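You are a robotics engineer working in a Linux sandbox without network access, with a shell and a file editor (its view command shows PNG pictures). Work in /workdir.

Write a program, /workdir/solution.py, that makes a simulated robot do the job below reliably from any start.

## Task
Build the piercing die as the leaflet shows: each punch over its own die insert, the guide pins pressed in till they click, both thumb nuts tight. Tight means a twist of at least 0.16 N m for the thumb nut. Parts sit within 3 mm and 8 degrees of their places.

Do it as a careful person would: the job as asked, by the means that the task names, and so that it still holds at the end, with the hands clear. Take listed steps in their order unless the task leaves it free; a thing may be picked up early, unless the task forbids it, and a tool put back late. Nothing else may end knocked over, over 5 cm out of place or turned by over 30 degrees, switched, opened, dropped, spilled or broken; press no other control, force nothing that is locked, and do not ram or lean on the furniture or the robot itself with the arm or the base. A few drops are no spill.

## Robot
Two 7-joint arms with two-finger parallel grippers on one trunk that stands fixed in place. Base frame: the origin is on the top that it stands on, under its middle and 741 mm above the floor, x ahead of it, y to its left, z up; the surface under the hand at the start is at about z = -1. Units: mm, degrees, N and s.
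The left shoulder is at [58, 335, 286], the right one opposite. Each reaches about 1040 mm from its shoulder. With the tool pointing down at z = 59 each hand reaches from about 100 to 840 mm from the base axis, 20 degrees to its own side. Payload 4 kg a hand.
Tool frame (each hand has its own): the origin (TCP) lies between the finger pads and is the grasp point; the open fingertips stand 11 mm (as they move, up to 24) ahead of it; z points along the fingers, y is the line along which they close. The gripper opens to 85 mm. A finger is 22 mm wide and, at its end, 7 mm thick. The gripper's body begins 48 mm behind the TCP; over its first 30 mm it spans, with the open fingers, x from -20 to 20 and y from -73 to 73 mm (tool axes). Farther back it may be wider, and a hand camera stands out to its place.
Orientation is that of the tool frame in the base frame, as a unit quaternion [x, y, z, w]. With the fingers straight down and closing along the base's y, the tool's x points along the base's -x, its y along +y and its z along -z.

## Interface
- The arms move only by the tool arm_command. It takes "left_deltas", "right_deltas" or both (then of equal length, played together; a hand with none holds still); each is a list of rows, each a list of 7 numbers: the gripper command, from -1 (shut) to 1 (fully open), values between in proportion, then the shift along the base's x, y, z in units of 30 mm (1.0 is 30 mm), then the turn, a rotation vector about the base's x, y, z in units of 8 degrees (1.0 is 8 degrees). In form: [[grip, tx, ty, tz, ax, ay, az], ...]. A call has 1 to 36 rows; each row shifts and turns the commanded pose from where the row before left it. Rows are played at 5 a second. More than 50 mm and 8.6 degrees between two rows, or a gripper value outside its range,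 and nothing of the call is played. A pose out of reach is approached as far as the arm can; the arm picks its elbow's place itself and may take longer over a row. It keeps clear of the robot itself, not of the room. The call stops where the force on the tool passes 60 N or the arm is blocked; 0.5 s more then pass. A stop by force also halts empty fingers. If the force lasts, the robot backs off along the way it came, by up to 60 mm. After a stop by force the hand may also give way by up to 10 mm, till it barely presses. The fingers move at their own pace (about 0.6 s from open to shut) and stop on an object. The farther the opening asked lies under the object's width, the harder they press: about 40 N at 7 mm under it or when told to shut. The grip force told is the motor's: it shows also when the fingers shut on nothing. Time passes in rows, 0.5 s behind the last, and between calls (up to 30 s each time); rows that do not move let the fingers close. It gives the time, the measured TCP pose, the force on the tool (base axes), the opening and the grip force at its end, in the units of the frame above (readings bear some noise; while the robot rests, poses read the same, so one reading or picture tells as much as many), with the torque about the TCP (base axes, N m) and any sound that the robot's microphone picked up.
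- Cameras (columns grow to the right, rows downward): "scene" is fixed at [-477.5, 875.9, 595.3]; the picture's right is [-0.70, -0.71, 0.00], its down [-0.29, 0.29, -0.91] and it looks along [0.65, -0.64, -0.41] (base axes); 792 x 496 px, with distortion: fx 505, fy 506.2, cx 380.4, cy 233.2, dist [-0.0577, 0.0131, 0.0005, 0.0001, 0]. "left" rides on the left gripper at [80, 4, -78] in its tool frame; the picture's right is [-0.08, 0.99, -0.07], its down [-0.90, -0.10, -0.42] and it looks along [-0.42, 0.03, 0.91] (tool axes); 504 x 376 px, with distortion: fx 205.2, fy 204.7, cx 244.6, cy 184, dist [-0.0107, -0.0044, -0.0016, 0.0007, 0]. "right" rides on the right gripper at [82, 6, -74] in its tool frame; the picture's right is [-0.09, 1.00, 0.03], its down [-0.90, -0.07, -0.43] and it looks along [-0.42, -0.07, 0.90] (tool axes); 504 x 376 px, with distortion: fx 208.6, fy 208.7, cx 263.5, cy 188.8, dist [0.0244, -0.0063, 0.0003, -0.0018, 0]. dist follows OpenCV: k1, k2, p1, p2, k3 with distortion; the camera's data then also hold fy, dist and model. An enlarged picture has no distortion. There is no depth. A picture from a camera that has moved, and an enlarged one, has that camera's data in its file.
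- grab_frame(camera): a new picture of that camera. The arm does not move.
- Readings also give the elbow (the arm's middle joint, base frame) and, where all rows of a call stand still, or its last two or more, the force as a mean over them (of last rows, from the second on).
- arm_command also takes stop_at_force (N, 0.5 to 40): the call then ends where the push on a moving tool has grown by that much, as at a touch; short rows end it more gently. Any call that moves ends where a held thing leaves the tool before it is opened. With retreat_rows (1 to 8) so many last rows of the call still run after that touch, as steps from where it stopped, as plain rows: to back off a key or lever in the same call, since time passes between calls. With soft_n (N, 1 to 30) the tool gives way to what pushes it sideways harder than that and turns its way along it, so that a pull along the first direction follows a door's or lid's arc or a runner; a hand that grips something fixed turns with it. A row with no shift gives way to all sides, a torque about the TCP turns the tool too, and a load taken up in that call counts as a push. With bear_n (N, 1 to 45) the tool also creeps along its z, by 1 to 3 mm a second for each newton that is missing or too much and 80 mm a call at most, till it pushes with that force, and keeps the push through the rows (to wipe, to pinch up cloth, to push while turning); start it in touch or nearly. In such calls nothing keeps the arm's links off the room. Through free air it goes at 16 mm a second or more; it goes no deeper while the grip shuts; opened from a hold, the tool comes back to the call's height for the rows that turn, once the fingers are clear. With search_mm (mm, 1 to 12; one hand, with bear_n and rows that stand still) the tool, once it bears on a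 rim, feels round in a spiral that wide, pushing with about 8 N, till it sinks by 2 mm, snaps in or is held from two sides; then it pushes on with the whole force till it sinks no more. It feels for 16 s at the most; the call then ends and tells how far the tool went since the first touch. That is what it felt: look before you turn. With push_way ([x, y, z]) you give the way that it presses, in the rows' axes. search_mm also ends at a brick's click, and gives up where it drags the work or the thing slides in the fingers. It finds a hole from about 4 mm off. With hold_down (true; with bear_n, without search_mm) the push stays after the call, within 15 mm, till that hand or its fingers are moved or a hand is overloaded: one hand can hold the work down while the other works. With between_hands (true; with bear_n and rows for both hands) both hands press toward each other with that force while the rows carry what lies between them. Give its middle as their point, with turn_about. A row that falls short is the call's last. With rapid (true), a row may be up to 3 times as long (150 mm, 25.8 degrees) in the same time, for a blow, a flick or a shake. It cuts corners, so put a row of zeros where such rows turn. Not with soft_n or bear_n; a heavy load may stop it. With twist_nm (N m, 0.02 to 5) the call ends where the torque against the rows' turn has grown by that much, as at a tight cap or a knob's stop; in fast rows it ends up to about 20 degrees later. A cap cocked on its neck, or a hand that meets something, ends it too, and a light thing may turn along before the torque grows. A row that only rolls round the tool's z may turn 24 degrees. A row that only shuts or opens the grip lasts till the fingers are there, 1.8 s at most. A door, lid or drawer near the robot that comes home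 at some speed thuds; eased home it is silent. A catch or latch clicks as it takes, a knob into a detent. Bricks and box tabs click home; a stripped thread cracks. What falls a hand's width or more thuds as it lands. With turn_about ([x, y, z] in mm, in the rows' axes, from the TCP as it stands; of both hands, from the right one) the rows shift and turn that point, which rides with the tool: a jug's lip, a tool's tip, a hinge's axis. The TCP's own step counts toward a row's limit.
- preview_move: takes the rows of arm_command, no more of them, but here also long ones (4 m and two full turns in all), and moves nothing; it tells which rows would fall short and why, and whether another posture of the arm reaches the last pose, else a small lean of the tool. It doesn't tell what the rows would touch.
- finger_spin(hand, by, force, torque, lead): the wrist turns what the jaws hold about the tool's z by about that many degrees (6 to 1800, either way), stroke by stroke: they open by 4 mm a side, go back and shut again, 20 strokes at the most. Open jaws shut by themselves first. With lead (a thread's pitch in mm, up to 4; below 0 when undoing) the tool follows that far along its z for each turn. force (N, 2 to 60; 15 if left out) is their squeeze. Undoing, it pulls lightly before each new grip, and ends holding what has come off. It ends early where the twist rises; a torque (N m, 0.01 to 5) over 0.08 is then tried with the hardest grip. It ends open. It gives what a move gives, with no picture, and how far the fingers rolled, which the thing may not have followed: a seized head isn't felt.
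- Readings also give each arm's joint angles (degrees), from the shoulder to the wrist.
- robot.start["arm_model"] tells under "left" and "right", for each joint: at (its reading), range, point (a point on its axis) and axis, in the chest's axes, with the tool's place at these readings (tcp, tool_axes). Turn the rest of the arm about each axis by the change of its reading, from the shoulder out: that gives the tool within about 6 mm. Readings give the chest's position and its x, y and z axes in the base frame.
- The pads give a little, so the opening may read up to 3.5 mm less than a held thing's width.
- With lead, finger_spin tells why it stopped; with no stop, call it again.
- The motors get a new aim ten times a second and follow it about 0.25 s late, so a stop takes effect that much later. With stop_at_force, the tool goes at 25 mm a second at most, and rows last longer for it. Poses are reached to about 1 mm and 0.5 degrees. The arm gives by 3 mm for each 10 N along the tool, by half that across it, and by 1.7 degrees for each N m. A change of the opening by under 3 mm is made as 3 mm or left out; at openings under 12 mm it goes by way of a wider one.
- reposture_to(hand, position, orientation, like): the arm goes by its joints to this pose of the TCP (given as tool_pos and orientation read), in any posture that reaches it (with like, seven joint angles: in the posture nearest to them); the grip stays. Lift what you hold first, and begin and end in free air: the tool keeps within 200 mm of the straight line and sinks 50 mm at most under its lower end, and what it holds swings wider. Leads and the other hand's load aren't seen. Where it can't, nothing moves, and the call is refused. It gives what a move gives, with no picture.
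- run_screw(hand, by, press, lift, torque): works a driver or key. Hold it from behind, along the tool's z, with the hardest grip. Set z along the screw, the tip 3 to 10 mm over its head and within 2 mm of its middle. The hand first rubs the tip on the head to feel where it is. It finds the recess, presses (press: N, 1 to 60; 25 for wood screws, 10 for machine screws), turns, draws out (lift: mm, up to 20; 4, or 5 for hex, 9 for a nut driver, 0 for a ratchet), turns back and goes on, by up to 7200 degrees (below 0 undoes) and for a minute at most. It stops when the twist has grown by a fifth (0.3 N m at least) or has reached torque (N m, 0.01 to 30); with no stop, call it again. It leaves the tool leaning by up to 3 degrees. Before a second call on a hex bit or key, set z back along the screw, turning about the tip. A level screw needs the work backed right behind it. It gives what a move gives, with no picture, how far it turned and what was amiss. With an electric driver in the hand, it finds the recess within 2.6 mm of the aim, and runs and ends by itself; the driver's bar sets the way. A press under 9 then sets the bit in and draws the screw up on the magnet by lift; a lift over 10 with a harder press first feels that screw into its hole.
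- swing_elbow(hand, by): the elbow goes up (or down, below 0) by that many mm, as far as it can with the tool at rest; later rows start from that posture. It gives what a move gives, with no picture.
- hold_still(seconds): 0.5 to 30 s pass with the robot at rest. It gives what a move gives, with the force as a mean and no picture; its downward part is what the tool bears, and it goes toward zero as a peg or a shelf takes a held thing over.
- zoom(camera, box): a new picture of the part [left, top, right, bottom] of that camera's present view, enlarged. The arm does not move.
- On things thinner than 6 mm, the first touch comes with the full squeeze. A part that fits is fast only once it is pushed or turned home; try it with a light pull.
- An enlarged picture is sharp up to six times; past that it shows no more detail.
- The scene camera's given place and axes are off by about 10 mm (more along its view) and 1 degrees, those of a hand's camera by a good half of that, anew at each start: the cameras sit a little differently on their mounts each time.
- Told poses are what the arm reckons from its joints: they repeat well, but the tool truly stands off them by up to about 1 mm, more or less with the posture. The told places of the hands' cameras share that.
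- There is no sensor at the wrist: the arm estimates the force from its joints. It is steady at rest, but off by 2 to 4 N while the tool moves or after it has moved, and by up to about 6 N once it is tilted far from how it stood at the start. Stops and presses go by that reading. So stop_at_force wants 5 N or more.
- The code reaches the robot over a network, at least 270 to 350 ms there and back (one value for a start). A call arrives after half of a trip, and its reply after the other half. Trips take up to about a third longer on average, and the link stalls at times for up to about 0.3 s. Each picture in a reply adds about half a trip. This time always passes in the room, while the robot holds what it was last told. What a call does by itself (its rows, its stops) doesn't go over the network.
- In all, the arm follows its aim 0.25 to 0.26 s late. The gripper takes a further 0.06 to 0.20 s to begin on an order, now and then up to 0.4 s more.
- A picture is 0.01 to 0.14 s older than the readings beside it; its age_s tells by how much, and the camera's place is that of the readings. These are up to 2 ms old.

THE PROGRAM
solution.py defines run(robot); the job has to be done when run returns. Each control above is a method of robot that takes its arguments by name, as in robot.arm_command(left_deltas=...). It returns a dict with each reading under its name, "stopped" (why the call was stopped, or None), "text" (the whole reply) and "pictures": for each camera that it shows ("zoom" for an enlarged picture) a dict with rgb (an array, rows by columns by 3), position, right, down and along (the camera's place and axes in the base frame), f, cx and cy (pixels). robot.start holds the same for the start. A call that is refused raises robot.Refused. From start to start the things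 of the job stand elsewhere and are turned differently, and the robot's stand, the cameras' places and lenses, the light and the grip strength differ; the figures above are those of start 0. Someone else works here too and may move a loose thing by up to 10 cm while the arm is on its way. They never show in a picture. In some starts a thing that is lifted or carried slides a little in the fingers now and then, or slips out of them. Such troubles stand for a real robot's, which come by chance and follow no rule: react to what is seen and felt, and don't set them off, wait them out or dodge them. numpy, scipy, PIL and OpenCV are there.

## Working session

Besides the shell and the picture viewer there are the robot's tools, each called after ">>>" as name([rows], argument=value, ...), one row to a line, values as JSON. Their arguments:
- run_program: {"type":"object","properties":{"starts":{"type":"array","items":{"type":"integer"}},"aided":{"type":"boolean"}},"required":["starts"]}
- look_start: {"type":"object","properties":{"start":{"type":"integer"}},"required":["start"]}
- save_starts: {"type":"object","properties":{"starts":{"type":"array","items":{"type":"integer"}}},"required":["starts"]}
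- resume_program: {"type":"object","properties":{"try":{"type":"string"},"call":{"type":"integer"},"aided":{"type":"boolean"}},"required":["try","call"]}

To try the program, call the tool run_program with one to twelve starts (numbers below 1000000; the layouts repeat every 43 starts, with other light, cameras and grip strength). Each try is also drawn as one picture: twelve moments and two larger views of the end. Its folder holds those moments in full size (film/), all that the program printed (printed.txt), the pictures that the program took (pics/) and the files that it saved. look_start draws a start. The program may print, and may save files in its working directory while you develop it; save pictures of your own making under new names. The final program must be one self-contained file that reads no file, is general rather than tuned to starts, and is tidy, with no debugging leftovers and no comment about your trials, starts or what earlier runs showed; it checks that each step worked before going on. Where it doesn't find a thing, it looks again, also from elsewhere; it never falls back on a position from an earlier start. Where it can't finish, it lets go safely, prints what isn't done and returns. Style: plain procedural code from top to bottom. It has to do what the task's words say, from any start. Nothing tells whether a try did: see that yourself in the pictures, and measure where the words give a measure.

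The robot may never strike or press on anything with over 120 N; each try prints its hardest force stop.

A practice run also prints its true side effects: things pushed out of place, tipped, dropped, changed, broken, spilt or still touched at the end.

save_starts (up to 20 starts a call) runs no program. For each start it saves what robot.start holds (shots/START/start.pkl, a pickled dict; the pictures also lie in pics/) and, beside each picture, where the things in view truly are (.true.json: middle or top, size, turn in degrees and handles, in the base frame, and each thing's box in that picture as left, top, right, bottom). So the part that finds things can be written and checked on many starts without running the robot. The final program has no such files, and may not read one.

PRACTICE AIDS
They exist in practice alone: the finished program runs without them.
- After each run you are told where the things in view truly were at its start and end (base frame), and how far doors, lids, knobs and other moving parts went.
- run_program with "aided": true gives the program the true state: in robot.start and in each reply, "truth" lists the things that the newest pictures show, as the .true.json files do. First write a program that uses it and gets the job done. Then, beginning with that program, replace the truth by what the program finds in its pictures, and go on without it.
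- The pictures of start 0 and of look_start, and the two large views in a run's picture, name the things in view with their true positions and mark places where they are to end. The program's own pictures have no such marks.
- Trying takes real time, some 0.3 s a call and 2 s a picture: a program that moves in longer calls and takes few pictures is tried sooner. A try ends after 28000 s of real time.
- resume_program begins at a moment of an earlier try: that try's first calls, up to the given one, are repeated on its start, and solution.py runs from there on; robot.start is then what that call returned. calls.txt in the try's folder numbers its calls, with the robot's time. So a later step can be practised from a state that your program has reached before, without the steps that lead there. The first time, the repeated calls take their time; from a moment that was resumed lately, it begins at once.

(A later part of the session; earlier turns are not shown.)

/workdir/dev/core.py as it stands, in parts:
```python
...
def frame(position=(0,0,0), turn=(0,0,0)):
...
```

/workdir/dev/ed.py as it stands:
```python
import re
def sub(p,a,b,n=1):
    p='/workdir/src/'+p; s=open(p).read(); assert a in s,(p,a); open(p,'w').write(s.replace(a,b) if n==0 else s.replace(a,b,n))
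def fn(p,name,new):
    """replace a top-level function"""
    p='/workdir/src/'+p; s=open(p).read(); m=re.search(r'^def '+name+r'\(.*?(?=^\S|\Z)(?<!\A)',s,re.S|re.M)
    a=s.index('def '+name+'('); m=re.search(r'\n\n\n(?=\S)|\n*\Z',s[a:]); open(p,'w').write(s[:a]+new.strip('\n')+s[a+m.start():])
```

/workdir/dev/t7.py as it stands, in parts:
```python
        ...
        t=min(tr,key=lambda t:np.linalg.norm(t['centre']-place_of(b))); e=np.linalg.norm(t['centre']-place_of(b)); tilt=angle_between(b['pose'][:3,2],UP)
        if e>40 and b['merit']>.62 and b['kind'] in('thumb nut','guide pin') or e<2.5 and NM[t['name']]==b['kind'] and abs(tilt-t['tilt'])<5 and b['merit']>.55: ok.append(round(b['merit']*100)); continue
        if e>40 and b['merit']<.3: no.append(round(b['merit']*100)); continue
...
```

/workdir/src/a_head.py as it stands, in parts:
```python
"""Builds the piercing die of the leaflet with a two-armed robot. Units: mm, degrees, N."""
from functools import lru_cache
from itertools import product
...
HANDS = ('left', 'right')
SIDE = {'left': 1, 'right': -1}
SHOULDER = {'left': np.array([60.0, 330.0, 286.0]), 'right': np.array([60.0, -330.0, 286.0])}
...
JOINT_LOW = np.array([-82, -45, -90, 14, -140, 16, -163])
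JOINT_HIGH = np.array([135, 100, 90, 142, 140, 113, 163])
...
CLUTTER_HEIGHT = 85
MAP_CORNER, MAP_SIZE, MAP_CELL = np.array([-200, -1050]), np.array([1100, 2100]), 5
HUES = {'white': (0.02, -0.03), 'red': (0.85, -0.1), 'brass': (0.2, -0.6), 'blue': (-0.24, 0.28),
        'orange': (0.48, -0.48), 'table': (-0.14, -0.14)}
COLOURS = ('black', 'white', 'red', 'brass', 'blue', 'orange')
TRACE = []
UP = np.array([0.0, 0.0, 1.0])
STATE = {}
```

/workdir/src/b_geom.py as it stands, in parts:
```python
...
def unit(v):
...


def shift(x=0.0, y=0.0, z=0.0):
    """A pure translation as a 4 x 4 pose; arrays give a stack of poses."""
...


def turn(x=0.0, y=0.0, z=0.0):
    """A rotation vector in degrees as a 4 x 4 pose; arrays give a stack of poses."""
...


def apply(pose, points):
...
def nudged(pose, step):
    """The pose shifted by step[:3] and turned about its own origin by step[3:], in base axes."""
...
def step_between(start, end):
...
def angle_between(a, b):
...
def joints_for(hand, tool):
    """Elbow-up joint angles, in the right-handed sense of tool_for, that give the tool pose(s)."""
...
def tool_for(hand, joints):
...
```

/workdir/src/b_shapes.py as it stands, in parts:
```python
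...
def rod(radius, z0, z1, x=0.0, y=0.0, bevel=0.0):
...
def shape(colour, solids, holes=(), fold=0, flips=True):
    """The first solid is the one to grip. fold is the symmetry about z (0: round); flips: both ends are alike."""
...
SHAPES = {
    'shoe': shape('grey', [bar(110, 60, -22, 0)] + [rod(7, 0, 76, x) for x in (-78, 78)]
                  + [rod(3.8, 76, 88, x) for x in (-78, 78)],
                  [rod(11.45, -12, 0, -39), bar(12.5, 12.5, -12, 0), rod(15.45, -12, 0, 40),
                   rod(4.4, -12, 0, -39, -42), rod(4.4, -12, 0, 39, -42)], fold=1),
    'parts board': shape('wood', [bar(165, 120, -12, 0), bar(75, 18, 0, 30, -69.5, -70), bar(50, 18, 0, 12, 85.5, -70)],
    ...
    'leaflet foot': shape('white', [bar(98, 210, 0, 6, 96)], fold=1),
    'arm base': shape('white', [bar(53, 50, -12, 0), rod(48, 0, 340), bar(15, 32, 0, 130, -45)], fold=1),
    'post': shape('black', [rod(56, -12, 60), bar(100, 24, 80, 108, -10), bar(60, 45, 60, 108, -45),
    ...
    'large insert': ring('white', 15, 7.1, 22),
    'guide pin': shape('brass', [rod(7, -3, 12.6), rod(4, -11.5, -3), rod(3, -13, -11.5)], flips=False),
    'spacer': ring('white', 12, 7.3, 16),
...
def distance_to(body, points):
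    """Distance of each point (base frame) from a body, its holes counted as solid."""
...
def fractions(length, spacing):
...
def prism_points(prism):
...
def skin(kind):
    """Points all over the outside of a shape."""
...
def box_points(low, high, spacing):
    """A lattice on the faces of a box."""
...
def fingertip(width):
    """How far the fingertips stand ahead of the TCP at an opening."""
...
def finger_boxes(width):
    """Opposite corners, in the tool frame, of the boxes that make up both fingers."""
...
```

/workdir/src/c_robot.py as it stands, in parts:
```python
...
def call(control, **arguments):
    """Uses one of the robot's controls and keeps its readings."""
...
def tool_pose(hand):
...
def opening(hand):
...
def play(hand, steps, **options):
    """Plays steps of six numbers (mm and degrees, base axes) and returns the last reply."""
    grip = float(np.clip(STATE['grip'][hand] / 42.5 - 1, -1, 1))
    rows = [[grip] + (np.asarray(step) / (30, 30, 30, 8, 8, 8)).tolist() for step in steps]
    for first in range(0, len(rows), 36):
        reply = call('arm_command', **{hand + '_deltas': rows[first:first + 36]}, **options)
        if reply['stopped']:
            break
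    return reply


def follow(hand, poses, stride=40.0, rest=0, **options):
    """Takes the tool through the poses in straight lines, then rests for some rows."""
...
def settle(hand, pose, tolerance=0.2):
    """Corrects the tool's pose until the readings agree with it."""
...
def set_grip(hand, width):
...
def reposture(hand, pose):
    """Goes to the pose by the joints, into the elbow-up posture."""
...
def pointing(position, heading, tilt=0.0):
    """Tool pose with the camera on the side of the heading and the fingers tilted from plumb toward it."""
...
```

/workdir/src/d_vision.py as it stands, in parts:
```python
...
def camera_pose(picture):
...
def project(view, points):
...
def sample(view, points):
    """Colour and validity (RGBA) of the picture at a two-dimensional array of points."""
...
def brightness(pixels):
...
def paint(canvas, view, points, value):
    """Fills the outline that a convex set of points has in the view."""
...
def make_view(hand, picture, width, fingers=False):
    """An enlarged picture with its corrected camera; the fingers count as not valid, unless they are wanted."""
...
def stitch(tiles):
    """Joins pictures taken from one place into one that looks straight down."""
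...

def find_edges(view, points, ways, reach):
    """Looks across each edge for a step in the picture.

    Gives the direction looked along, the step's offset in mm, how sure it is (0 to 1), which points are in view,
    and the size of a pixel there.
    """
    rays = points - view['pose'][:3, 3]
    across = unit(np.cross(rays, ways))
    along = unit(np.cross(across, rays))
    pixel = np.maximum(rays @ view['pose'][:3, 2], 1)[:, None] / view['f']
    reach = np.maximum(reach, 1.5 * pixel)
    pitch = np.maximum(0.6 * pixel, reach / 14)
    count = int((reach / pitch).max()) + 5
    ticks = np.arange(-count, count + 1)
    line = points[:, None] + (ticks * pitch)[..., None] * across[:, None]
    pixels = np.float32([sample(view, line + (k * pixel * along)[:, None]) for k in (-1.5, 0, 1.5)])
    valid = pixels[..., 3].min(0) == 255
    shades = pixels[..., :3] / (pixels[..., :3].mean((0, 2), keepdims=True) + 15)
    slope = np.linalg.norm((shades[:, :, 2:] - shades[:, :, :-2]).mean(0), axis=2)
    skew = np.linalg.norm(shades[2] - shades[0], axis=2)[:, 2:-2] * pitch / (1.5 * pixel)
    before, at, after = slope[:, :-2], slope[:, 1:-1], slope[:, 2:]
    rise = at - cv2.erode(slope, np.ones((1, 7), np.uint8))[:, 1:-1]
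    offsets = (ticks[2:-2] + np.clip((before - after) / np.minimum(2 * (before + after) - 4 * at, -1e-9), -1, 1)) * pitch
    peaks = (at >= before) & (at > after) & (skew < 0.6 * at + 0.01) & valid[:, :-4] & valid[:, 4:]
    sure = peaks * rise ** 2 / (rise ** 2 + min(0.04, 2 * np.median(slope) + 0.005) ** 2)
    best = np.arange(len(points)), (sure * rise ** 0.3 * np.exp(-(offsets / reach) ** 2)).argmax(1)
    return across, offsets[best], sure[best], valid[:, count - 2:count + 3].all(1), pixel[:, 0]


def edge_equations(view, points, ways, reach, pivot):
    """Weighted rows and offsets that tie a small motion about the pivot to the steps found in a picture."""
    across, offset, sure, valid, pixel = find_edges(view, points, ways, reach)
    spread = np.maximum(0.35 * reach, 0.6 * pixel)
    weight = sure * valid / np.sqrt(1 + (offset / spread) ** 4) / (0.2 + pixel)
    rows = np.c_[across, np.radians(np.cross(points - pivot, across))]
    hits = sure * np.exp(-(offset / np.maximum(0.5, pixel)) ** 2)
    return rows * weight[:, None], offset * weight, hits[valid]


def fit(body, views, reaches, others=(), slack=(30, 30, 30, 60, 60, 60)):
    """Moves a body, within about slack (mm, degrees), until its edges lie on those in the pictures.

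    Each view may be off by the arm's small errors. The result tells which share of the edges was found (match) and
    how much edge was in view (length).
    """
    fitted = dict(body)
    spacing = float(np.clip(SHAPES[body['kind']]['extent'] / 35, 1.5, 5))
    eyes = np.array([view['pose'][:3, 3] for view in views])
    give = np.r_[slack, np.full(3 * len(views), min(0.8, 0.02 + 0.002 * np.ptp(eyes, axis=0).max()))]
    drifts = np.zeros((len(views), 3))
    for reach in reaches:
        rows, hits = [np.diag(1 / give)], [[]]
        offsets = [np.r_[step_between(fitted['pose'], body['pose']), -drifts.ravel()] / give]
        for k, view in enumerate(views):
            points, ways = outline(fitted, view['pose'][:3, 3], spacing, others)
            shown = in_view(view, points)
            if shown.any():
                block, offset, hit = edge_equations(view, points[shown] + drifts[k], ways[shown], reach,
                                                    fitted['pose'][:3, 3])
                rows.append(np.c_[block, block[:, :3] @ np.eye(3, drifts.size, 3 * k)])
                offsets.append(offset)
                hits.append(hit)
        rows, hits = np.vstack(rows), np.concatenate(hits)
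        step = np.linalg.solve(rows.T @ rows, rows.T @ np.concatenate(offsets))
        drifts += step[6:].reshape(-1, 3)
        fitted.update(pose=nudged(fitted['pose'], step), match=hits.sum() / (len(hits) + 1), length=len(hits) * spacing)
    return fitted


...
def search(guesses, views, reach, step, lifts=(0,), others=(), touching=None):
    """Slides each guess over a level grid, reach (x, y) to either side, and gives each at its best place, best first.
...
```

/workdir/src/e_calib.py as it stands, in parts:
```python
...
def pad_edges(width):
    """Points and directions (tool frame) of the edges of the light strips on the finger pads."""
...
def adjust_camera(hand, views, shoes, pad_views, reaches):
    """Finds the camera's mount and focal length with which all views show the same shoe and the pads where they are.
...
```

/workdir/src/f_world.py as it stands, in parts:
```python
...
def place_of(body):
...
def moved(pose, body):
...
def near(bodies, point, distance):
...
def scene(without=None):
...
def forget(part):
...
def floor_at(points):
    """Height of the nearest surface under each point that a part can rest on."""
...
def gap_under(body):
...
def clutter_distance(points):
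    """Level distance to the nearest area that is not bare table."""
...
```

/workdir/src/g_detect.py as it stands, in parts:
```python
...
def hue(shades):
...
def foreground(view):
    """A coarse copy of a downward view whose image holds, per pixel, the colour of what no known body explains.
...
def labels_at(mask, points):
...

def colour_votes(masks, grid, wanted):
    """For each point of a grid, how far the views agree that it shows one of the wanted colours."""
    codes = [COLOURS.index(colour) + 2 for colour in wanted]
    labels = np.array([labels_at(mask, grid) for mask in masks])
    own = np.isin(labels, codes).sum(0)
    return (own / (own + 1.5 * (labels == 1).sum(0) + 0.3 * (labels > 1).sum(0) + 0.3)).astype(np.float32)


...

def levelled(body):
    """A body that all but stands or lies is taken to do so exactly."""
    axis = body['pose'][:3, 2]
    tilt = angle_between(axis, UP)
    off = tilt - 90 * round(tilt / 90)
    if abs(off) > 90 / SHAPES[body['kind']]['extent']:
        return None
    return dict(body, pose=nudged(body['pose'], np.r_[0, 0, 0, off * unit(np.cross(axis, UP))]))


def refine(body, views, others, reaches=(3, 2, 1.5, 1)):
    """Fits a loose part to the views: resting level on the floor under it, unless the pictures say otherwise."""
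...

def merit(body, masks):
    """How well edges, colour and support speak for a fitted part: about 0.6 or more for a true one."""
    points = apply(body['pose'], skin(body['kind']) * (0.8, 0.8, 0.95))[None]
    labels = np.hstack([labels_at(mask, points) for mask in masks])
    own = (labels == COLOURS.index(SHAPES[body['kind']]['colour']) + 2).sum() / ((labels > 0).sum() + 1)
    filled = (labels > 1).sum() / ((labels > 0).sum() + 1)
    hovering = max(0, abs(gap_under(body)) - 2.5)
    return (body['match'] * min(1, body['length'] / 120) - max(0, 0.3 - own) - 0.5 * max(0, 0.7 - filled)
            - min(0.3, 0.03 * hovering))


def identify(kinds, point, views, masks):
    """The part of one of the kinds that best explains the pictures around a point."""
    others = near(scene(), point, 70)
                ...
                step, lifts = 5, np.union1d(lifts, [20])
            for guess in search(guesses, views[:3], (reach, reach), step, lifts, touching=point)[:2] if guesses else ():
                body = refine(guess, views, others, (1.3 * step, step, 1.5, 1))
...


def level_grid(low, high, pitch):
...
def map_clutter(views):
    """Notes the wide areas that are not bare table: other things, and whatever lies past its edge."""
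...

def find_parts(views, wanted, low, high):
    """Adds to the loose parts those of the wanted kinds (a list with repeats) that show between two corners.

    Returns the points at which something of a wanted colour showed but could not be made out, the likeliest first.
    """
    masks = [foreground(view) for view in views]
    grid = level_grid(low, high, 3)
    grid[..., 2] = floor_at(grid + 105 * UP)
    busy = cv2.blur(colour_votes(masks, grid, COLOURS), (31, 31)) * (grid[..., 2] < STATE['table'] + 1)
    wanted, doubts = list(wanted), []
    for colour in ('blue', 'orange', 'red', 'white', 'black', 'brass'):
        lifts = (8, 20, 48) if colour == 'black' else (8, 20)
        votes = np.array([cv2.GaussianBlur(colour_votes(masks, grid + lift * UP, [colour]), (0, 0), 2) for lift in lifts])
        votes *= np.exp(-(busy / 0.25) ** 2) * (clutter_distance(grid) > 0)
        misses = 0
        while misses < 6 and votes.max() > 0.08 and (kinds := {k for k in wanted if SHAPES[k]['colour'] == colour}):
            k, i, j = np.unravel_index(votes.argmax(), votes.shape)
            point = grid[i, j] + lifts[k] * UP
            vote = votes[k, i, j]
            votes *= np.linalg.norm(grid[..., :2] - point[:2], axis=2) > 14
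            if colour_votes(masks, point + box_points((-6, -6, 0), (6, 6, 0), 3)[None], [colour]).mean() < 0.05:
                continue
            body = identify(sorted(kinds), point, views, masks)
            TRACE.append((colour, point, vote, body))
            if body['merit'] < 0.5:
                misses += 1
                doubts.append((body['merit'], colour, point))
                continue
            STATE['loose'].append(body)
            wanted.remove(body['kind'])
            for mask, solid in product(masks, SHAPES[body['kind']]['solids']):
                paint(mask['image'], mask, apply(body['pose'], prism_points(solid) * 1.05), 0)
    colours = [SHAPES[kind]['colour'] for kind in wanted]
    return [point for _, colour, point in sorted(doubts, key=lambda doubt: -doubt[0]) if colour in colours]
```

View /tmp/m.png

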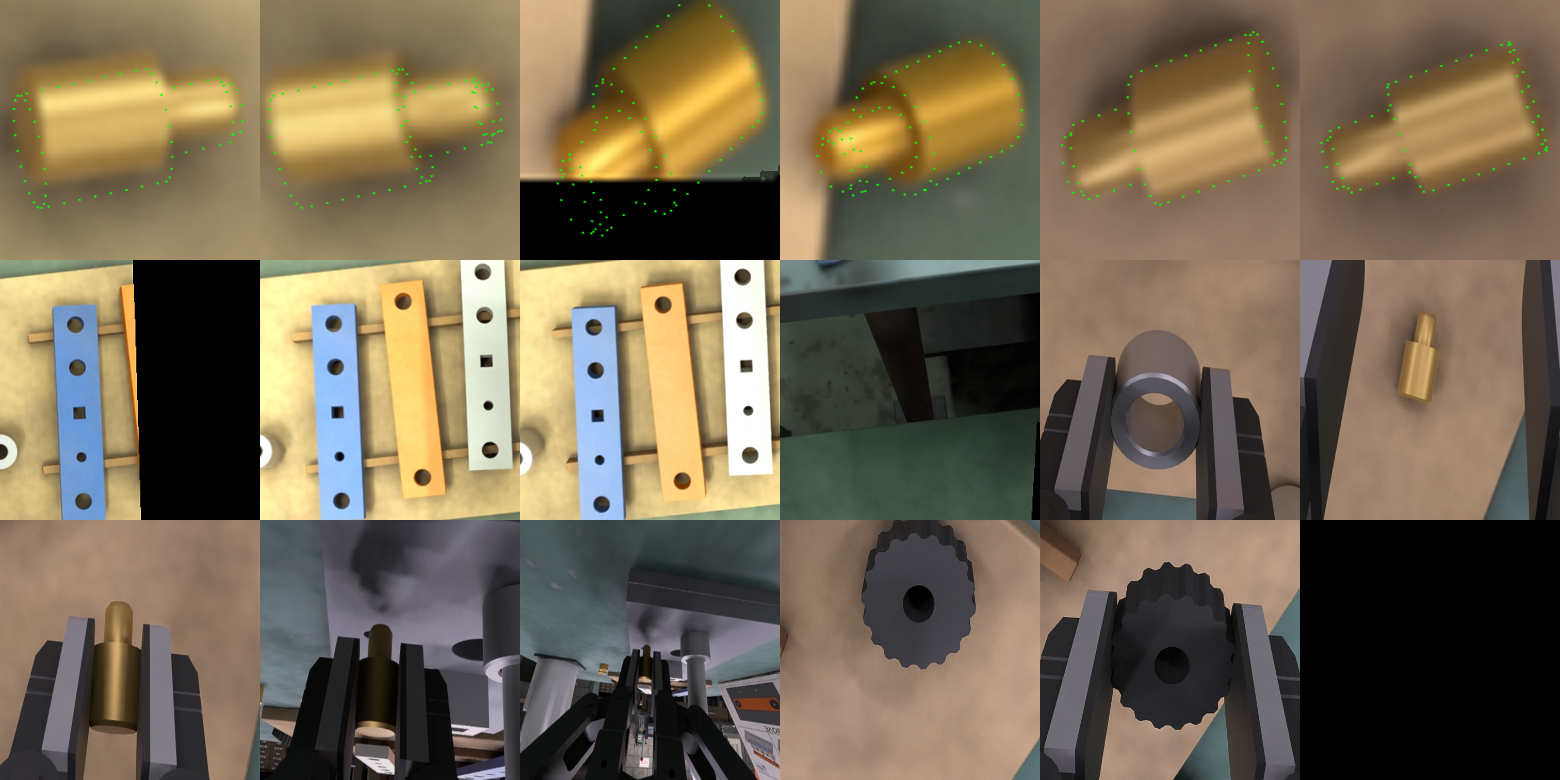

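```bash
cd /workdir/dev; python - <<'E'
from ed import *
sub('a_head.py','''HUES = {'white': (0.02, -0.03), 'red': (0.85, -0.1), 'brass': (0.2, -0.6), 'blue': (-0.24, 0.28),
        'orange': (0.48, -0.48), 'table': (-0.14, -0.14)}
COLOURS = ('black', 'white', 'red', 'brass', 'blue', 'orange')''','''HUES = {'white': (0.02, -0.03), 'red': (0.85, -0.1), 'brass': (0.2, -0.6), 'blue': (-0.24, 0.28),
        'orange': (0.48, -0.48), 'table': (-0.14, -0.14)}
COLOURS = ('black', 'white', 'red', 'brass', 'blue', 'orange')
MAY_LOOK = {'orange': ('orange', 'brass')}''')
sub('d_vision.py','''    shades = pixels[..., :3] / (pixels[..., :3].mean((0, 2), keepdims=True) + 15)
''','''    shades = pixels[..., :3] / (pixels[..., :3].mean((0, 2), keepdims=True) + 15)
    if shiny:
        shades = np.concatenate([0.25 * shades, 1.5 * hue(brightness(pixels))], -1)
''')
sub('d_vision.py','''def find_edges(view, points, ways, reach):
    """Looks across each edge for a step in the picture.''','''def find_edges(view, points, ways, reach, shiny):
    """Looks across each edge for a step in the picture; on a shiny thing a step in hue counts most.''')
sub('d_vision.py',"def edge_equations(view, points, ways, reach, pivot):","def edge_equations(view, points, ways, reach, pivot, shiny=False):")
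sub('d_vision.py',"find_edges(view, points, ways, reach)\n","find_edges(view, points, ways, reach, shiny)\n")
sub('d_vision.py',"                                                    fitted['pose'][:3, 3])","                                                    fitted['pose'][:3, 3], body['kind'] == 'guide pin')")
sub('b_shapes.py',"[rod(7, -3, 12.6), rod(4, -11.5, -3), rod(3, -13, -11.5)]","[rod(7, -3, 11.9), rod(4, -11.5, -3), rod(3, -13, -11.5), rod(6.2, 11.9, 12.9)]")
sub('g_detect.py','''    codes = [COLOURS.index(colour) + 2 for colour in wanted]
    labels = np.array([labels_at(mask, grid) for mask in masks])
    own = np.isin(labels, codes).sum(0)''','''    labels = np.array([labels_at(mask, grid) for mask in masks])
    own = np.any([shows(labels, colour) for colour in wanted], 0).sum(0)''')
sub('g_detect.py','''def colour_votes''','''def shows(labels, colour):
    return np.isin(labels, [COLOURS.index(look) + 2 for look in MAY_LOOK.get(colour, [colour])])


def colour_votes''')
fn('g_detect.py','merit','''
def merit(body, masks):
    """How well edges, colour and support speak for a fitted part: about 0.6 or more for a true one."""
    points = apply(body['pose'], skin(body['kind']) * (0.8, 0.8, 0.95))[None]
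    labels = np.hstack([labels_at(mask, points) for mask in masks])
    own = shows(labels, SHAPES[body['kind']]['colour']).sum() / ((labels > 0).sum() + 1)
    filled = (labels > 1).sum() / ((labels > 0).sum() + 1)
    hovering = max(0, abs(gap_under(body)) - 2.5)
    leans_on_nothing = abs(lean_of(body)) > 10 and min(distance_to(other, points).min() for other in scene()) > 8
    return (body['match'] * min(1, body['length'] / 120) - max(0, 0.3 - own) - 0.5 * max(0, 0.7 - filled)
            - min(0.3, 0.03 * hovering) - 0.12 * leans_on_nothing)
''')
fn('g_detect.py','levelled','''
def lean_of(body):
    """By how many degrees a body is off standing or lying."""
    return (angle_between(body['pose'][:3, 2], UP) + 45) % 90 - 45


def levelled(body):
    """A body that all but stands or lies is taken to do so exactly."""
    if abs(lean_of(body)) > 90 / SHAPES[body['kind']]['extent']:
        return None
    return dict(body, pose=nudged(body['pose'], np.r_[0, 0, 0, lean_of(body) * unit(np.cross(body['pose'][:3, 2], UP))]))
''')
fn('g_detect.py','find_parts','''
def find_parts(views, wanted, low, high):
    """Adds to the loose parts those of the wanted kinds (a list with repeats) that show between two corners.

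    Returns the points at which something of a wanted colour showed but could not be made out, the likeliest first.
    """
    masks = [foreground(view) for view in views]
    grid = level_grid(low, high, 3)
    grid[..., 2] = floor_at(grid + 105 * UP)
    busy = cv2.blur(colour_votes(masks, grid, COLOURS), (31, 31)) * (grid[..., 2] < STATE['table'] + 1)
    remote = np.min([distance_to(body, grid) for body in STATE['fixtures'][:2] + die()[:1]], 0)
    weight = np.exp(-(busy / 0.25) ** 2) / (1 + (remote / 250) ** 2) * (clutter_distance(grid) > 0)
    wanted, doubts = list(wanted), []
    for needed, colour in product((0.58, 0.5), ('blue', 'orange', 'red', 'white', 'black', 'brass')):
        lifts, votes, misses = (8, 20, 48) if colour == 'black' else (8, 20), None, 0
        while misses < 6 and (kinds := sorted({kind for kind in wanted if SHAPES[kind]['colour'] == colour})):
            if votes is None:
                votes = weight * [cv2.GaussianBlur(colour_votes(masks, grid + lift * UP, [colour]), (0, 0), 2)
                                  for lift in lifts]
            if votes.max() < 0.06:
                break
            k, i, j = np.unravel_index(votes.argmax(), votes.shape)
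            point = grid[i, j] + lifts[k] * UP
            vote = votes[k, i, j]
            votes *= np.linalg.norm(grid[..., :2] - point[:2], axis=2) > 14
            if colour_votes(masks, point + box_points((-6, -6, 0), (6, 6, 0), 3)[None], [colour]).mean() < 0.05:
                continue
            body = identify(kinds, point, views, masks)
            TRACE.append((colour, point, vote, body))
            if body['merit'] < needed:
                misses += 1
                doubts.append((body['merit'], colour, point))
                continue
            STATE['loose'].append(body)
            wanted.remove(body['kind'])
            for mask, solid in product(masks, SHAPES[body['kind']]['solids']):
                paint(mask['image'], mask, apply(body['pose'], prism_points(solid) * 1.05), 0)
    colours = [SHAPES[kind]['colour'] for kind in wanted]
    return [point for _, colour, point in sorted(doubts, key=lambda doubt: -doubt[0]) if colour in colours]
''')
E
sed -i "s/e>40 and b\['merit'\]>.62/e>40 and b['merit']>.58/; s/or e<2.5/or e<3.3/" t7.py
(python t7.py 0 1 2 3 7 9 > /tmp/a.txt 2>&1 &  python t7.py 11 12 14 15 18 19 > /tmp/b.txt 2>&1; wait); cat /tmp/a.txt /tmp/b.txt
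```

```text
== 0 19 found 18 s []
   guide pin [427. 623.  17.] vote 0.55 merit 0.53 match 0.53 len 738 tilt 90 | -
   collar [460. 505.  21.] vote 0.52 merit 0.33 match 0.33 len 480 tilt 89 | ('guide pin', 4, 90)
   guide pin [462. 499.  12.] vote 0.31 merit 0.30 match 0.30 len 289 tilt 153 | ('guide pin', 8, 90)
   guide pin [427. 623.  17.] vote 0.29 merit 0.53 match 0.53 len 738 tilt 90 | -
   guide pin [427. 623.  17.] vote 0.23 merit 0.53 match 0.53 len 738 tilt 90 | -
   guide pin [427. 623.  17.] vote 0.20 merit 0.53 match 0.53 len 736 tilt 90 | -
   guide pin [427. 623.  17.] vote 0.55 merit 0.53 match 0.53 len 738 tilt 90 | -
   guide pin [458. 510.  12.] vote 0.52 merit 0.32 match 0.32 len 421 tilt 0 | ('guide pin', 10, 90)
   guide pin [462. 499.  12.] vote 0.31 merit 0.30 match 0.30 len 289 tilt 153 | ('guide pin', 8, 90)
   guide pin [459. 504.  25.] vote 0.16 merit 0.28 match 0.28 len 462 tilt 132 | ('guide pin', 7, 90)
   guide pin [461. 505.  17.] vote 0.10 merit 0.51 match 0.51 len 468 tilt 89 | ('guide pin', 2, 90)
   ok [77, 81, 80, 85, 73, 64, 77, 60, 60, 68, 79, 75, 61, 64, 69, 66, 69] no []
== 1 19 found 15 s []
   guide pin [461. 314.  13.] vote 0.52 merit 0.58 match 0.58 len 543 tilt 90 | -
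   guide pin [392. 177.  14.] vote 0.52 merit 0.52 match 0.52 len 736 tilt 90 | -
   guide pin [392. 177.  14.] vote 0.26 merit 0.52 match 0.52 len 736 tilt 90 | -
   guide pin [461. 314.  13.] vote 0.24 merit 0.58 match 0.58 len 543 tilt 90 | -
   guide pin [392. 177.  14.] vote 0.14 merit 0.51 match 0.51 len 736 tilt 90 | -
   guide pin [392. 177.  14.] vote 0.52 merit 0.52 match 0.52 len 736 tilt 90 | -
   ok [81, 83, 79, 87, 88, 67, 75, 73, 66, 78, 83, 83, 69, 79, 79, 76, 81, 58] no [29]
== 2 19 found 15 s []
   guide pin [355. 607.  11.] vote 0.54 merit 0.53 match 0.53 len 735 tilt 90 | -
   guide pin [470. 425.  12.] vote 0.53 merit 0.57 match 0.57 len 544 tilt 89 | -
   guide pin [355. 607.  11.] vote 0.28 merit 0.53 match 0.53 len 735 tilt 90 | -
   guide pin [355. 607.  11.] vote 0.28 merit 0.53 match 0.53 len 735 tilt 90 | -
   guide pin [470. 425.  12.] vote 0.27 merit 0.56 match 0.56 len 544 tilt 89 | -
   guide pin [470. 425.  12.] vote 0.17 merit 0.55 match 0.55 len 579 tilt 89 | -
   guide pin [355. 607.  11.] vote 0.54 merit 0.53 match 0.53 len 735 tilt 90 | -
   guide pin [470. 425.  12.] vote 0.53 merit 0.57 match 0.57 len 544 tilt 89 | -
   ok [86, 75, 85, 84, 87, 68, 72, 66, 61, 58, 78, 76, 66, 72, 80, 76, 78] no []
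== 3 18 found 18 s ['guide pin']
   guide pin [295. 389.  11.] vote 0.57 merit 0.47 match 0.47 len 726 tilt 90 | ('guide pin', 1, 90)
   guide pin [343. 439.  11.] vote 0.56 merit 0.52 match 0.52 len 682 tilt 89 | -
   guide pin [343. 439.  11.] vote 0.28 merit 0.51 match 0.51 len 682 tilt 89 | -
   guide pin [295. 389.  11.] vote 0.26 merit 0.47 match 0.47 len 726 tilt 90 | ('guide pin', 1, 90)
   guide pin [295. 389.  11.] vote 0.26 merit 0.46 match 0.46 len 726 tilt 90 | ('guide pin', 1, 90)
   guide pin [343. 439.  11.] vote 0.25 merit 0.52 match 0.52 len 682 tilt 89 | -
   guide pin [295. 389.  11.] vote 0.57 merit 0.47 match 0.47 len 726 tilt 90 | ('guide pin', 1, 90)
   guide pin [343. 439.  11.] vote 0.56 merit 0.52 match 0.52 len 682 tilt 89 | -
   guide pin [295. 389.  11.] vote 0.26 merit 0.47 match 0.47 len 726 tilt 90 | ('guide pin', 1, 90)
   guide pin [295. 389.  11.] vote 0.26 merit 0.46 match 0.46 len 726 tilt 90 | ('guide pin', 1, 90)
   guide pin [295. 389.  11.] vote 0.18 merit 0.47 match 0.47 len 726 tilt 90 | ('guide pin', 1, 90)
   guide pin [295. 389.  11.] vote 0.12 merit 0.45 match 0.45 len 726 tilt 90 | ('guide pin', 1, 90)
   guide pin [296. 390.  15.] vote 0.07 merit 0.32 match 0.32 len 738 tilt 105 | ('guide pin', 3, 90)
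   ok [87, 78, 88, 87, 84, 68, 77, 72, 75, 63, 79, 75, 71, 70, 74, 76, 78] no [22]
== 7 19 found 13 s []
   guide pin [447. 606.  15.] vote 0.53 merit 0.56 match 0.56 len 367 tilt 90 | -
   guide pin [ 467. -149.   14.] vote 0.32 merit 0.31 match 0.31 len 670 tilt 90 | -
   guide pin [447. 606.  15.] vote 0.31 merit 0.56 match 0.56 len 367 tilt 90 | -
   guide pin [447. 606.  15.] vote 0.53 merit 0.56 match 0.56 len 367 tilt 90 | -
   ok [84, 83, 87, 92, 89, 73, 81, 81, 70, 71, 79, 81, 77, 71, 81, 58, 74, 80] no [21, 20, 11]
== 9 19 found 11 s []
   ok [84, 79, 87, 92, 91, 83, 69, 79, 73, 68, 86, 85, 82, 74, 85, 78, 59, 81, 64] no []
== 11 19 found 14 s []
   guide pin [538. 274.  14.] vote 0.50 merit 0.50 match 0.50 len 369 tilt 90 | ('guide pin', 1, 90)
   guide pin [538. 274.  14.] vote 0.21 merit 0.54 match 0.54 len 367 tilt 89 | ('guide pin', 1, 90)
   guide pin [538. 274.  14.] vote 0.19 merit 0.53 match 0.53 len 369 tilt 89 | ('guide pin', 1, 90)
   guide pin [538. 272.  19.] vote 0.10 merit 0.39 match 0.39 len 352 tilt 131 | ('guide pin', 6, 90)
   guide pin [538. 274.  14.] vote 0.50 merit 0.50 match 0.50 len 369 tilt 90 | ('guide pin', 1, 90)
   guide pin [538. 274.  14.] vote 0.21 merit 0.54 match 0.54 len 367 tilt 89 | ('guide pin', 1, 90)
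   ok [86, 79, 90, 89, 89, 77, 68, 80, 75, 61, 82, 81, 76, 75, 78, 58, 77, 77, 58] no [0]
== 12 19 found 16 s []
   guide pin [571. 231.   3.] vote 0.53 merit 0.47 match 0.47 len 678 tilt 115 | -
   guide pin [558. 305.  10.] vote 0.52 merit 0.47 match 0.47 len 550 tilt 89 | ('guide pin', 1, 90)
   guide pin [571. 231.   5.] vote 0.29 merit 0.40 match 0.40 len 537 tilt 127 | -
   guide pin [558. 305.  10.] vote 0.27 merit 0.49 match 0.49 len 550 tilt 89 | ('guide pin', 2, 90)
   guide pin [558. 305.  10.] vote 0.21 merit 0.48 match 0.48 len 550 tilt 89 | ('guide pin', 1, 90)
   guide pin [559. 300.   5.] vote 0.12 merit 0.47 match 0.47 len 469 tilt 4 | ('guide pin', 8, 90)
   guide pin [558. 305.  10.] vote 0.52 merit 0.47 match 0.47 len 550 tilt 89 | ('guide pin', 1, 90)
   guide pin [558. 305.  10.] vote 0.27 merit 0.49 match 0.49 len 550 tilt 89 | ('guide pin', 2, 90)
   guide pin [558. 305.  10.] vote 0.21 merit 0.48 match 0.48 len 550 tilt 89 | ('guide pin', 1, 90)
   guide pin [559. 300.   5.] vote 0.12 merit 0.47 match 0.47 len 469 tilt 4 | ('guide pin', 8, 90)
   ok [89, 77, 87, 89, 86, 68, 65, 69, 68, 63, 81, 78, 77, 77, 74, 75, 79, 60, 58] no []
== 14 19 found 12 s []
   ok [79, 85, 90, 79, 84, 69, 80, 81, 77, 63, 84, 65, 82, 76, 81, 59, 57, 80, 77, 57, 59] no []
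== 15 19 found 18 s []
   spacer [ 574. -354.   33.] vote 0.30 merit 0.40 match 0.40 len 190 tilt 67 | -
   spacer [488. 166.  16.] vote 0.30 merit 0.54 match 0.54 len 616 tilt 0 | ('pillar spacer', 2, 0)
   spacer [ 212. -567.   10.] vote 0.26 merit 0.13 match 0.27 len 616 tilt 47 | ('thumb nut', 9, 0)
   spacer [ 211. -569.    9.] vote 0.23 merit 0.11 match 0.25 len 619 tilt 42 | ('thumb nut', 8, 0)
   guide pin [481. 221.  14.] vote 0.54 merit 0.46 match 0.46 len 609 tilt 90 | ('guide pin', 1, 90)
   guide pin [333. 281.  13.] vote 0.53 merit 0.51 match 0.51 len 738 tilt 89 | -
   guide pin [482. 222.  14.] vote 0.30 merit 0.37 match 0.37 len 474 tilt 90 | ('guide pin', 1, 90)
   guide pin [333. 281.  13.] vote 0.28 merit 0.50 match 0.50 len 738 tilt 89 | -
   guide pin [481. 221.  14.] vote 0.24 merit 0.54 match 0.54 len 574 tilt 90 | ('guide pin', 1, 90)
   guide pin [333. 281.  13.] vote 0.19 merit 0.51 match 0.51 len 738 tilt 90 | -
   spacer [ 574. -354.   33.] vote 0.30 merit 0.40 match 0.40 len 190 tilt 67 | -
   spacer [488. 166.  16.] vote 0.30 merit 0.54 match 0.54 len 616 tilt 0 | ('pillar spacer', 2, 0)
   guide pin [481. 221.  14.] vote 0.54 merit 0.46 match 0.46 len 609 tilt 90 | ('guide pin', 1, 90)
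   guide pin [333. 281.  13.] vote 0.53 merit 0.51 match 0.51 len 738 tilt 89 | -
   guide pin [482. 222.  14.] vote 0.30 merit 0.37 match 0.37 len 474 tilt 90 | ('guide pin', 1, 90)
   guide pin [481. 221.  14.] vote 0.24 merit 0.54 match 0.54 len 574 tilt 90 | ('guide pin', 1, 90)
   ok [75, 70, 82, 75, 86, 70, 73, 61, 57, 57, 79, 73, 67, 64, 72, 79, 82, 57] no []
== 18 19 found 15 s []
   guide pin [350. 528.  15.] vote 0.55 merit 0.56 match 0.56 len 732 tilt 90 | -
   guide pin [350. 528.  15.] vote 0.27 merit 0.57 match 0.57 len 732 tilt 90 | -
   guide pin [350. 528.  15.] vote 0.21 merit 0.55 match 0.55 len 733 tilt 90 | -
   guide pin [350. 528.  15.] vote 0.19 merit 0.56 match 0.56 len 732 tilt 90 | -
   guide pin [350. 528.  18.] vote 0.17 merit 0.35 match 0.35 len 732 tilt 108 | -
   guide pin [ 497. -225.   16.] vote 0.12 merit 0.31 match 0.31 len 289 tilt 73 | -
   guide pin [350. 528.  15.] vote 0.55 merit 0.56 match 0.56 len 732 tilt 90 | -
   ok [88, 86, 88, 88, 82, 60, 74, 82, 75, 76, 83, 76, 77, 79, 75, 76, 58, 81] no []
== 19 19 found 14 s []
   guide pin [365. 621.  15.] vote 0.55 merit 0.55 match 0.55 len 751 tilt 89 | -
   guide pin [365. 621.  15.] vote 0.27 merit 0.54 match 0.54 len 751 tilt 89 | -
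   guide pin [496. 540.  15.] vote 0.20 merit 0.54 match 0.54 len 372 tilt 90 | ('guide pin', 1, 90)
   guide pin [496. 540.  15.] vote 0.18 merit 0.54 match 0.54 len 372 tilt 89 | ('guide pin', 1, 90)
   guide pin [365. 621.  15.] vote 0.17 merit 0.55 match 0.55 len 751 tilt 89 | -
   guide pin [365. 621.  15.] vote 0.55 merit 0.55 match 0.55 len 751 tilt 89 | -
   ok [83, 81, 87, 86, 85, 66, 75, 64, 64, 71, 84, 77, 75, 82, 75, 79, 80, 55, 55] no []
```

```bash
cd /workdir/dev; python - <<'E'
from ed import *
sub('d_vision.py',"                                                    fitted['pose'][:3, 3], body['kind'] == 'guide pin')","                                                    fitted['pose'][:3, 3], shiny)")
sub('d_vision.py',"    fitted = dict(body)\n","    fitted, shiny = dict(body), body['kind'] == 'guide pin'\n")
sub('d_vision.py',"        fitted.update(pose=nudged(fitted['pose'], step), match=hits.sum() / (len(hits) + 1), length=len(hits) * spacing)","""        fitted.update(pose=nudged(fitted['pose'], step), length=len(hits) * spacing,
                      match=hits.sum() / (len(hits) + 1) / (0.8 if shiny else 1))""")
sub('g_detect.py',"touching=point)[:2]","touching=point)[:3]")
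sub('b_shapes.py',"rod(48, 0, 340)","rod(48, 0, 360)")
sub('a_head.py',"TRACE = []",'''SCAN_BOXES = [[20 + 152 * i, 10 + 115 * j, 180 + 152 * i, 130 + 115 * j] for i in range(3) for j in range(2)]
SCAN_BOXES.append([150, 225, 354, 376])
HOVER = 50
STUD_TOP = 88.5
NUT_LEAD, NUT_TORQUE = 1.25, 0.25

# The leaflet's steps: the part, where its middle belongs in the shoe's frame, and the height of what it first enters.
STEPS = [('small insert', (-39, 0, -1), 0), ('square insert', (0, 0, -1), 0), ('large insert', (40, 0, -1), 0),
         ('guide pin', (-39, -42, 3), 0), ('guide pin', (39, -42, 3), 0),
         ('spacer', (-78, 0, 8), STUD_TOP), ('spacer', (78, 0, 8), STUD_TOP),
         ('stripper plate', (0, 0, 20), STUD_TOP),
         ('spring', (-78, 0, 36.5), STUD_TOP), ('spring', (78, 0, 36.5), STUD_TOP),
         ('holder plate', (0, 0, 54), STUD_TOP),
         ('small punch', (-39, 0, 44.5), 59), ('square punch', (0, 0, 44.5), 59), ('large punch', (40, 0, 44.5), 59),
         ('collar', (-78, 0, 65.2), STUD_TOP), ('collar', (78, 0, 65.2), STUD_TOP),
         ('backing plate', (0, 0, 75.3), STUD_TOP),
         ('thumb nut', (-78, 0, 86.3), STUD_TOP), ('thumb nut', (78, 0, 86.3), STUD_TOP)]
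TRACE = []''')
sub('c_robot.py',"        if reply['stopped']:\n            break","        if reply['stopped'] or 'out of reach' in reply['text']:\n            break")
E
cd ../src; cat > h_plan.py <<'E'


# ---------------------------------------------------------------- planning grips and ways

@lru_cache(64)
def hand_hull(width, gap=0):
    """Points all over the hand (tool frame), each with the distance that it has to keep, as it shuts by gap to width."""
    boxes = [(box, (1.0, 1.5, 2.5, 2.5, 3)[k % 5], (5, 6, 9, 9, 11)[k % 5]) for k, box in enumerate(finger_boxes(width + gap))]
    boxes += [(box, 1.0, 12) for box in finger_boxes(width)[::5]]
    boxes += [(box, 6, 14) for box in (((66, -24, -116), (102, 24, -73)), ((-57, -25, -122), (66, 25, -78)))]
    boxes += [(box, 10, 28) for box in (((-40, -40, -130), (40, 40, -82)), ((-45, -45, -170), (77, 45, -130)),
                                        ((-42, -42, -360), (42, 42, -170)))]
    return np.vstack([np.insert(box_points(*box, spacing), 3, margin, 1) for box, margin, spacing in boxes])


def crowding(tools, hull, bodies, comfort):
    """A cost for each tool pose that grows as the hull comes within comfort of anything; infinite if it touches."""
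    points = apply(tools, hull[:, :3])
    rooms = [(points[..., 2] - STATE['table'] - hull[:, 3]).min(1)]
    for body in bodies:
        corners = apply(body['pose'], skin(body['kind']))
        close = np.ones(points.shape[:2], bool)
        for n in range(3):
            close &= np.abs(points[..., n] - (corners[:, n].max() + corners[:, n].min()) / 2) < np.ptp(corners[:, n]) / 2 + comfort + 15
        if close.any():
            distances = np.full(close.shape, np.inf)
            distances[close] = distance_to(body, points[close]) - (5 if body['kind'] == 'leaflet' else 0)
            rooms.append((distances - hull[:, 3]).min(1))
    rooms = np.array(rooms)
    over_clutter = ((clutter_distance(points) == 0) & (points[..., 2] < STATE['table'] + CLUTTER_HEIGHT)).any(1)
    return np.where(rooms > 0, 5 * np.maximum(0, 1 - rooms / comfort) ** 2, np.inf).sum(0) + 4 * over_clutter


def strain(hand, tools):
    """A cost for each tool pose that grows toward the ends of the joints; infinite if it is out of reach."""
    joints = joints_for(hand, tools) * (SIDE[hand], 1, 1, 1, 1, 1, 1)
    slack = np.minimum(joints - JOINT_LOW, JOINT_HIGH - joints)
    return np.where(slack > 0, 2 * np.exp(-np.abs(slack) / 8), np.inf).sum(-1) + np.abs(joints[..., 6]) / 300


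def roomiest(hand, tools, costs, hull, bodies, limit):
    """Cost and index of the best of the tool poses to be come at from above, or None if none costs under the limit."""
    usable = np.flatnonzero((tools[:, 2, 2] < -0.45) & (np.abs(tools[:, 2, 1]) < 0.2) & (costs < limit))
    if not len(usable):
        return None
    costs = costs[usable] + strain(hand, tools[usable]) + strain(hand, shift(z=90) @ tools[usable]) / 2
    best = None
    for batch in np.array_split(np.argsort(costs), 1 + len(costs) // 8):
        total = costs[batch]
        for lift in (0, HOVER):
            batch, total = batch[total < limit], total[total < limit]
            if len(batch):
                total = total + crowding(shift(z=lift) @ tools[usable[batch]], hull, bodies, 6)
        if len(batch) and total.min() < limit:
            limit = total.min()
            best = limit, usable[batch[total.argmin()]]
    return best


@lru_cache(None)
def grips(kind):
    """The ways to hold a part, best first: cost, width, extra opening, and the tool's pose in the part's frame."""
    form = SHAPES[kind]
    _, _, z0, z1, a, b, _ = form['solids'][0]
    found = []
    leans = (0, 12, 25) if 'plate' in kind else (0, 12, 25, 38, 52, 65, 78, 90) + (() if form['flips'] else (105, 120, 135, 180))
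    for lean, way, sink, aside, gap in product(leans, (1, -1), (2.5, 4.5, 6.5), (0, -3.5, 3.5, -6.5, 6.5), (12, 5)):
        cost = 0.04 * min(lean, abs(lean - 90)) + 0.6 * (6.5 - sink) + 0.3 * abs(aside) + 0.3 * (12 - gap)
        if lean % 180 or way > 0:
            for spin in (0, 180) if form['fold'] == 1 else (0,):
                found.append((cost, 2 * (b or a), gap, shift(z=max(z1 - 5.7, (z0 + z1) / 2)) @ turn(z=spin) @ turn(x=180)
                              @ turn(y=way * lean) @ shift(aside, 0, sink - fingertip(2 * (b or a)))))
        if lean == 0 and 'plate' not in kind:
            length = form['top'] - form['foot']
            found.append((cost + 4, length, gap, turn(x=90 * way) @ shift(aside, 0, sink - fingertip(length))))
    return sorted(found, key=lambda grip: grip[0])


def alike(kind, poses):
    """All poses in which a part looks the same as in the given ones, along a new first axis."""
    form = SHAPES[kind]
    if not form['fold']:
        poses = poses @ turn(z=np.degrees(np.arctan2(poses[..., 2, 1], poses[..., 2, 0] + 1e-6)))
    turns = turn(z=np.arange(0, 360, 360 / (form['fold'] or 24)))
    if form['flips']:
        turns = np.vstack([turns, turns @ turn(x=180)])
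    return poses @ (turns if poses.ndim == 2 else turns[:, None])


def seats(step):
    """The poses (base frame) at which the part of a step may be let go, and what each costs: the higher, the more."""
    kind, place, entry = step
    travel = entry - place[2] - SHAPES[kind]['foot']
    rises = np.array([0.0]) if kind == 'thumb nut' else np.arange(0, min(16, travel - 3.5), 3)
    return STATE['shoe']['pose'] @ shift(*place) @ shift(z=rises), rises / 2


def plan_move(part, goals, goal_costs, limit=25, square_on=False):
    """The cheapest way to take a part to one of the goal poses in one grip, or None."""
    kind, best = part['kind'], None
    sources, targets = alike(kind, part['pose']), alike(kind, goals)
    target_costs, targets = np.tile(goal_costs, len(targets)), targets.reshape(-1, 4, 4)
    here, there = near(scene(part), place_of(part), 150), near(scene(part), goals[0, :3, 3], 150)
    for (cost, width, gap, grip), hand in product(grips(kind), HANDS):
        if cost >= limit - 1:
            break
        if square_on and np.abs(np.r_[grip[:2, 3], grip[2, 2] + 1]).max() > 0.01:
            continue
        picks = sources @ grip
        detours = np.minimum(1.5, np.linalg.norm((picks - tool_pose(hand))[:, :3, :3], axis=(1, 2)) * 4)
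        pick = roomiest(hand, picks, detours, hand_hull(width, gap), here, limit - cost)
        put = pick and roomiest(hand, targets @ grip, target_costs, hand_hull(width, 8), there, limit - cost - pick[0])
        if put:
            limit = cost + pick[0] + put[0]
            best = dict(cost=limit, hand=hand, width=width, gap=gap, pick=picks[pick[1]], grip=grip,
                        target=targets[put[1]])
    return best


def free_spots(part):
    """Points of the table or a board with much room around them, well within reach, best first."""
    grid = level_grid((180, -560), (520, 561), 20).reshape(-1, 3)
    grid[:, 2] = floor_at(grid + 14 * UP)
    room = np.min([distance_to(body, grid + 14 * UP) for body in scene(part) if SHAPES[body['kind']]['colour'] != 'wood']
                  + [clutter_distance(grid)], 0)
    around = grid[:, None] + box_points((-36, -36, 50), (36, 36, 50), 6)
    merits = np.minimum(room, 90) * (np.ptp(floor_at(around), axis=1) < 1) - np.abs(grid[:, 1]) / 15
    spots = []
    while len(spots) < 4 and merits.max() > 10:
        spots.append(grid[merits.argmax()])
        merits *= np.linalg.norm(grid - spots[-1], axis=1) > 110
    return spots


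def plan_set_down(part, step=None):
    """Goal poses at a free spot to which a part can be moved, and from which it can go on to its step; or None."""
    best, lowest = None, 60
    for spot in free_spots(part):
        for resting_part in resting(part['kind'], spot + 0.5 * UP, (0, 90), coarse=True):
            lying = abs(resting_part['pose'][2, 2]) < 0.5
            cost = 0 if lying else 6 * ('punch' in part['kind'] or 'pin' in part['kind'])
            first = plan_move(part, resting_part['pose'][None], [0], min(25, lowest - cost - 4))
            if not first:
                continue
            second = step and plan_move(resting_part, *seats(step), square_on=part['kind'] == 'thumb nut')
            cost += first['cost'] + (second['cost'] if second else 25 * bool(step))
            if cost < lowest:
                best, lowest = resting_part['pose'][None], cost
        if lowest < 30:
            break
    return best


def raised(pose, height):
    return shift(z=max(0, STATE['table'] + height - pose[2, 3])) @ pose


def swing(hand, start, end):
    """The poses that the tool passes when all joints turn evenly."""
    return tool_for(hand, np.linspace(joints_for(hand, start), joints_for(hand, end), 30))


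def neutral(hand, bearing):
    """An easy pose high over the table, in a direction from the shoulder."""
    return shift(*SHOULDER[hand][:2]) @ turn(z=bearing) @ pointing((350, 0, 330), 0)


def plan_route(hand, goal):
    """The poses between which the arm swings by its joints, from above where it is to above the goal."""
    start, held = tool_pose(hand), STATE['held']
    hull = hand_hull(round(opening(hand)))
    if held:
        hull = np.vstack([hull, np.insert(apply(held['pose'], skin(held['kind'])), 3, 3, 1)])
    best, lowest = None, np.inf
    for detour, height in product((0, 1), range(100, 341, 40)):
        route = [raised(start, height), raised(goal, height)]
        if detour:
            route[1:1] = [neutral(hand, joints_for(hand, pose)[0]) for pose in route]
        cost = height / 60 + 4 * detour
        if cost > lowest or np.isinf(strain(hand, np.array(route[int(route[0][2, 3] == start[2, 3]):]))).any():
            continue
        for first, last in zip(route, route[1:]):
            cost += crowding(swing(hand, first, last), hull, scene(), 40).max()
        for low, high in ((start, route[0]), (goal, route[-1])):
            cost += crowding(np.linspace(low, high, 6), hull, STATE['robot parts'], 6).max()
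        if cost < lowest:
            best, lowest = route, cost
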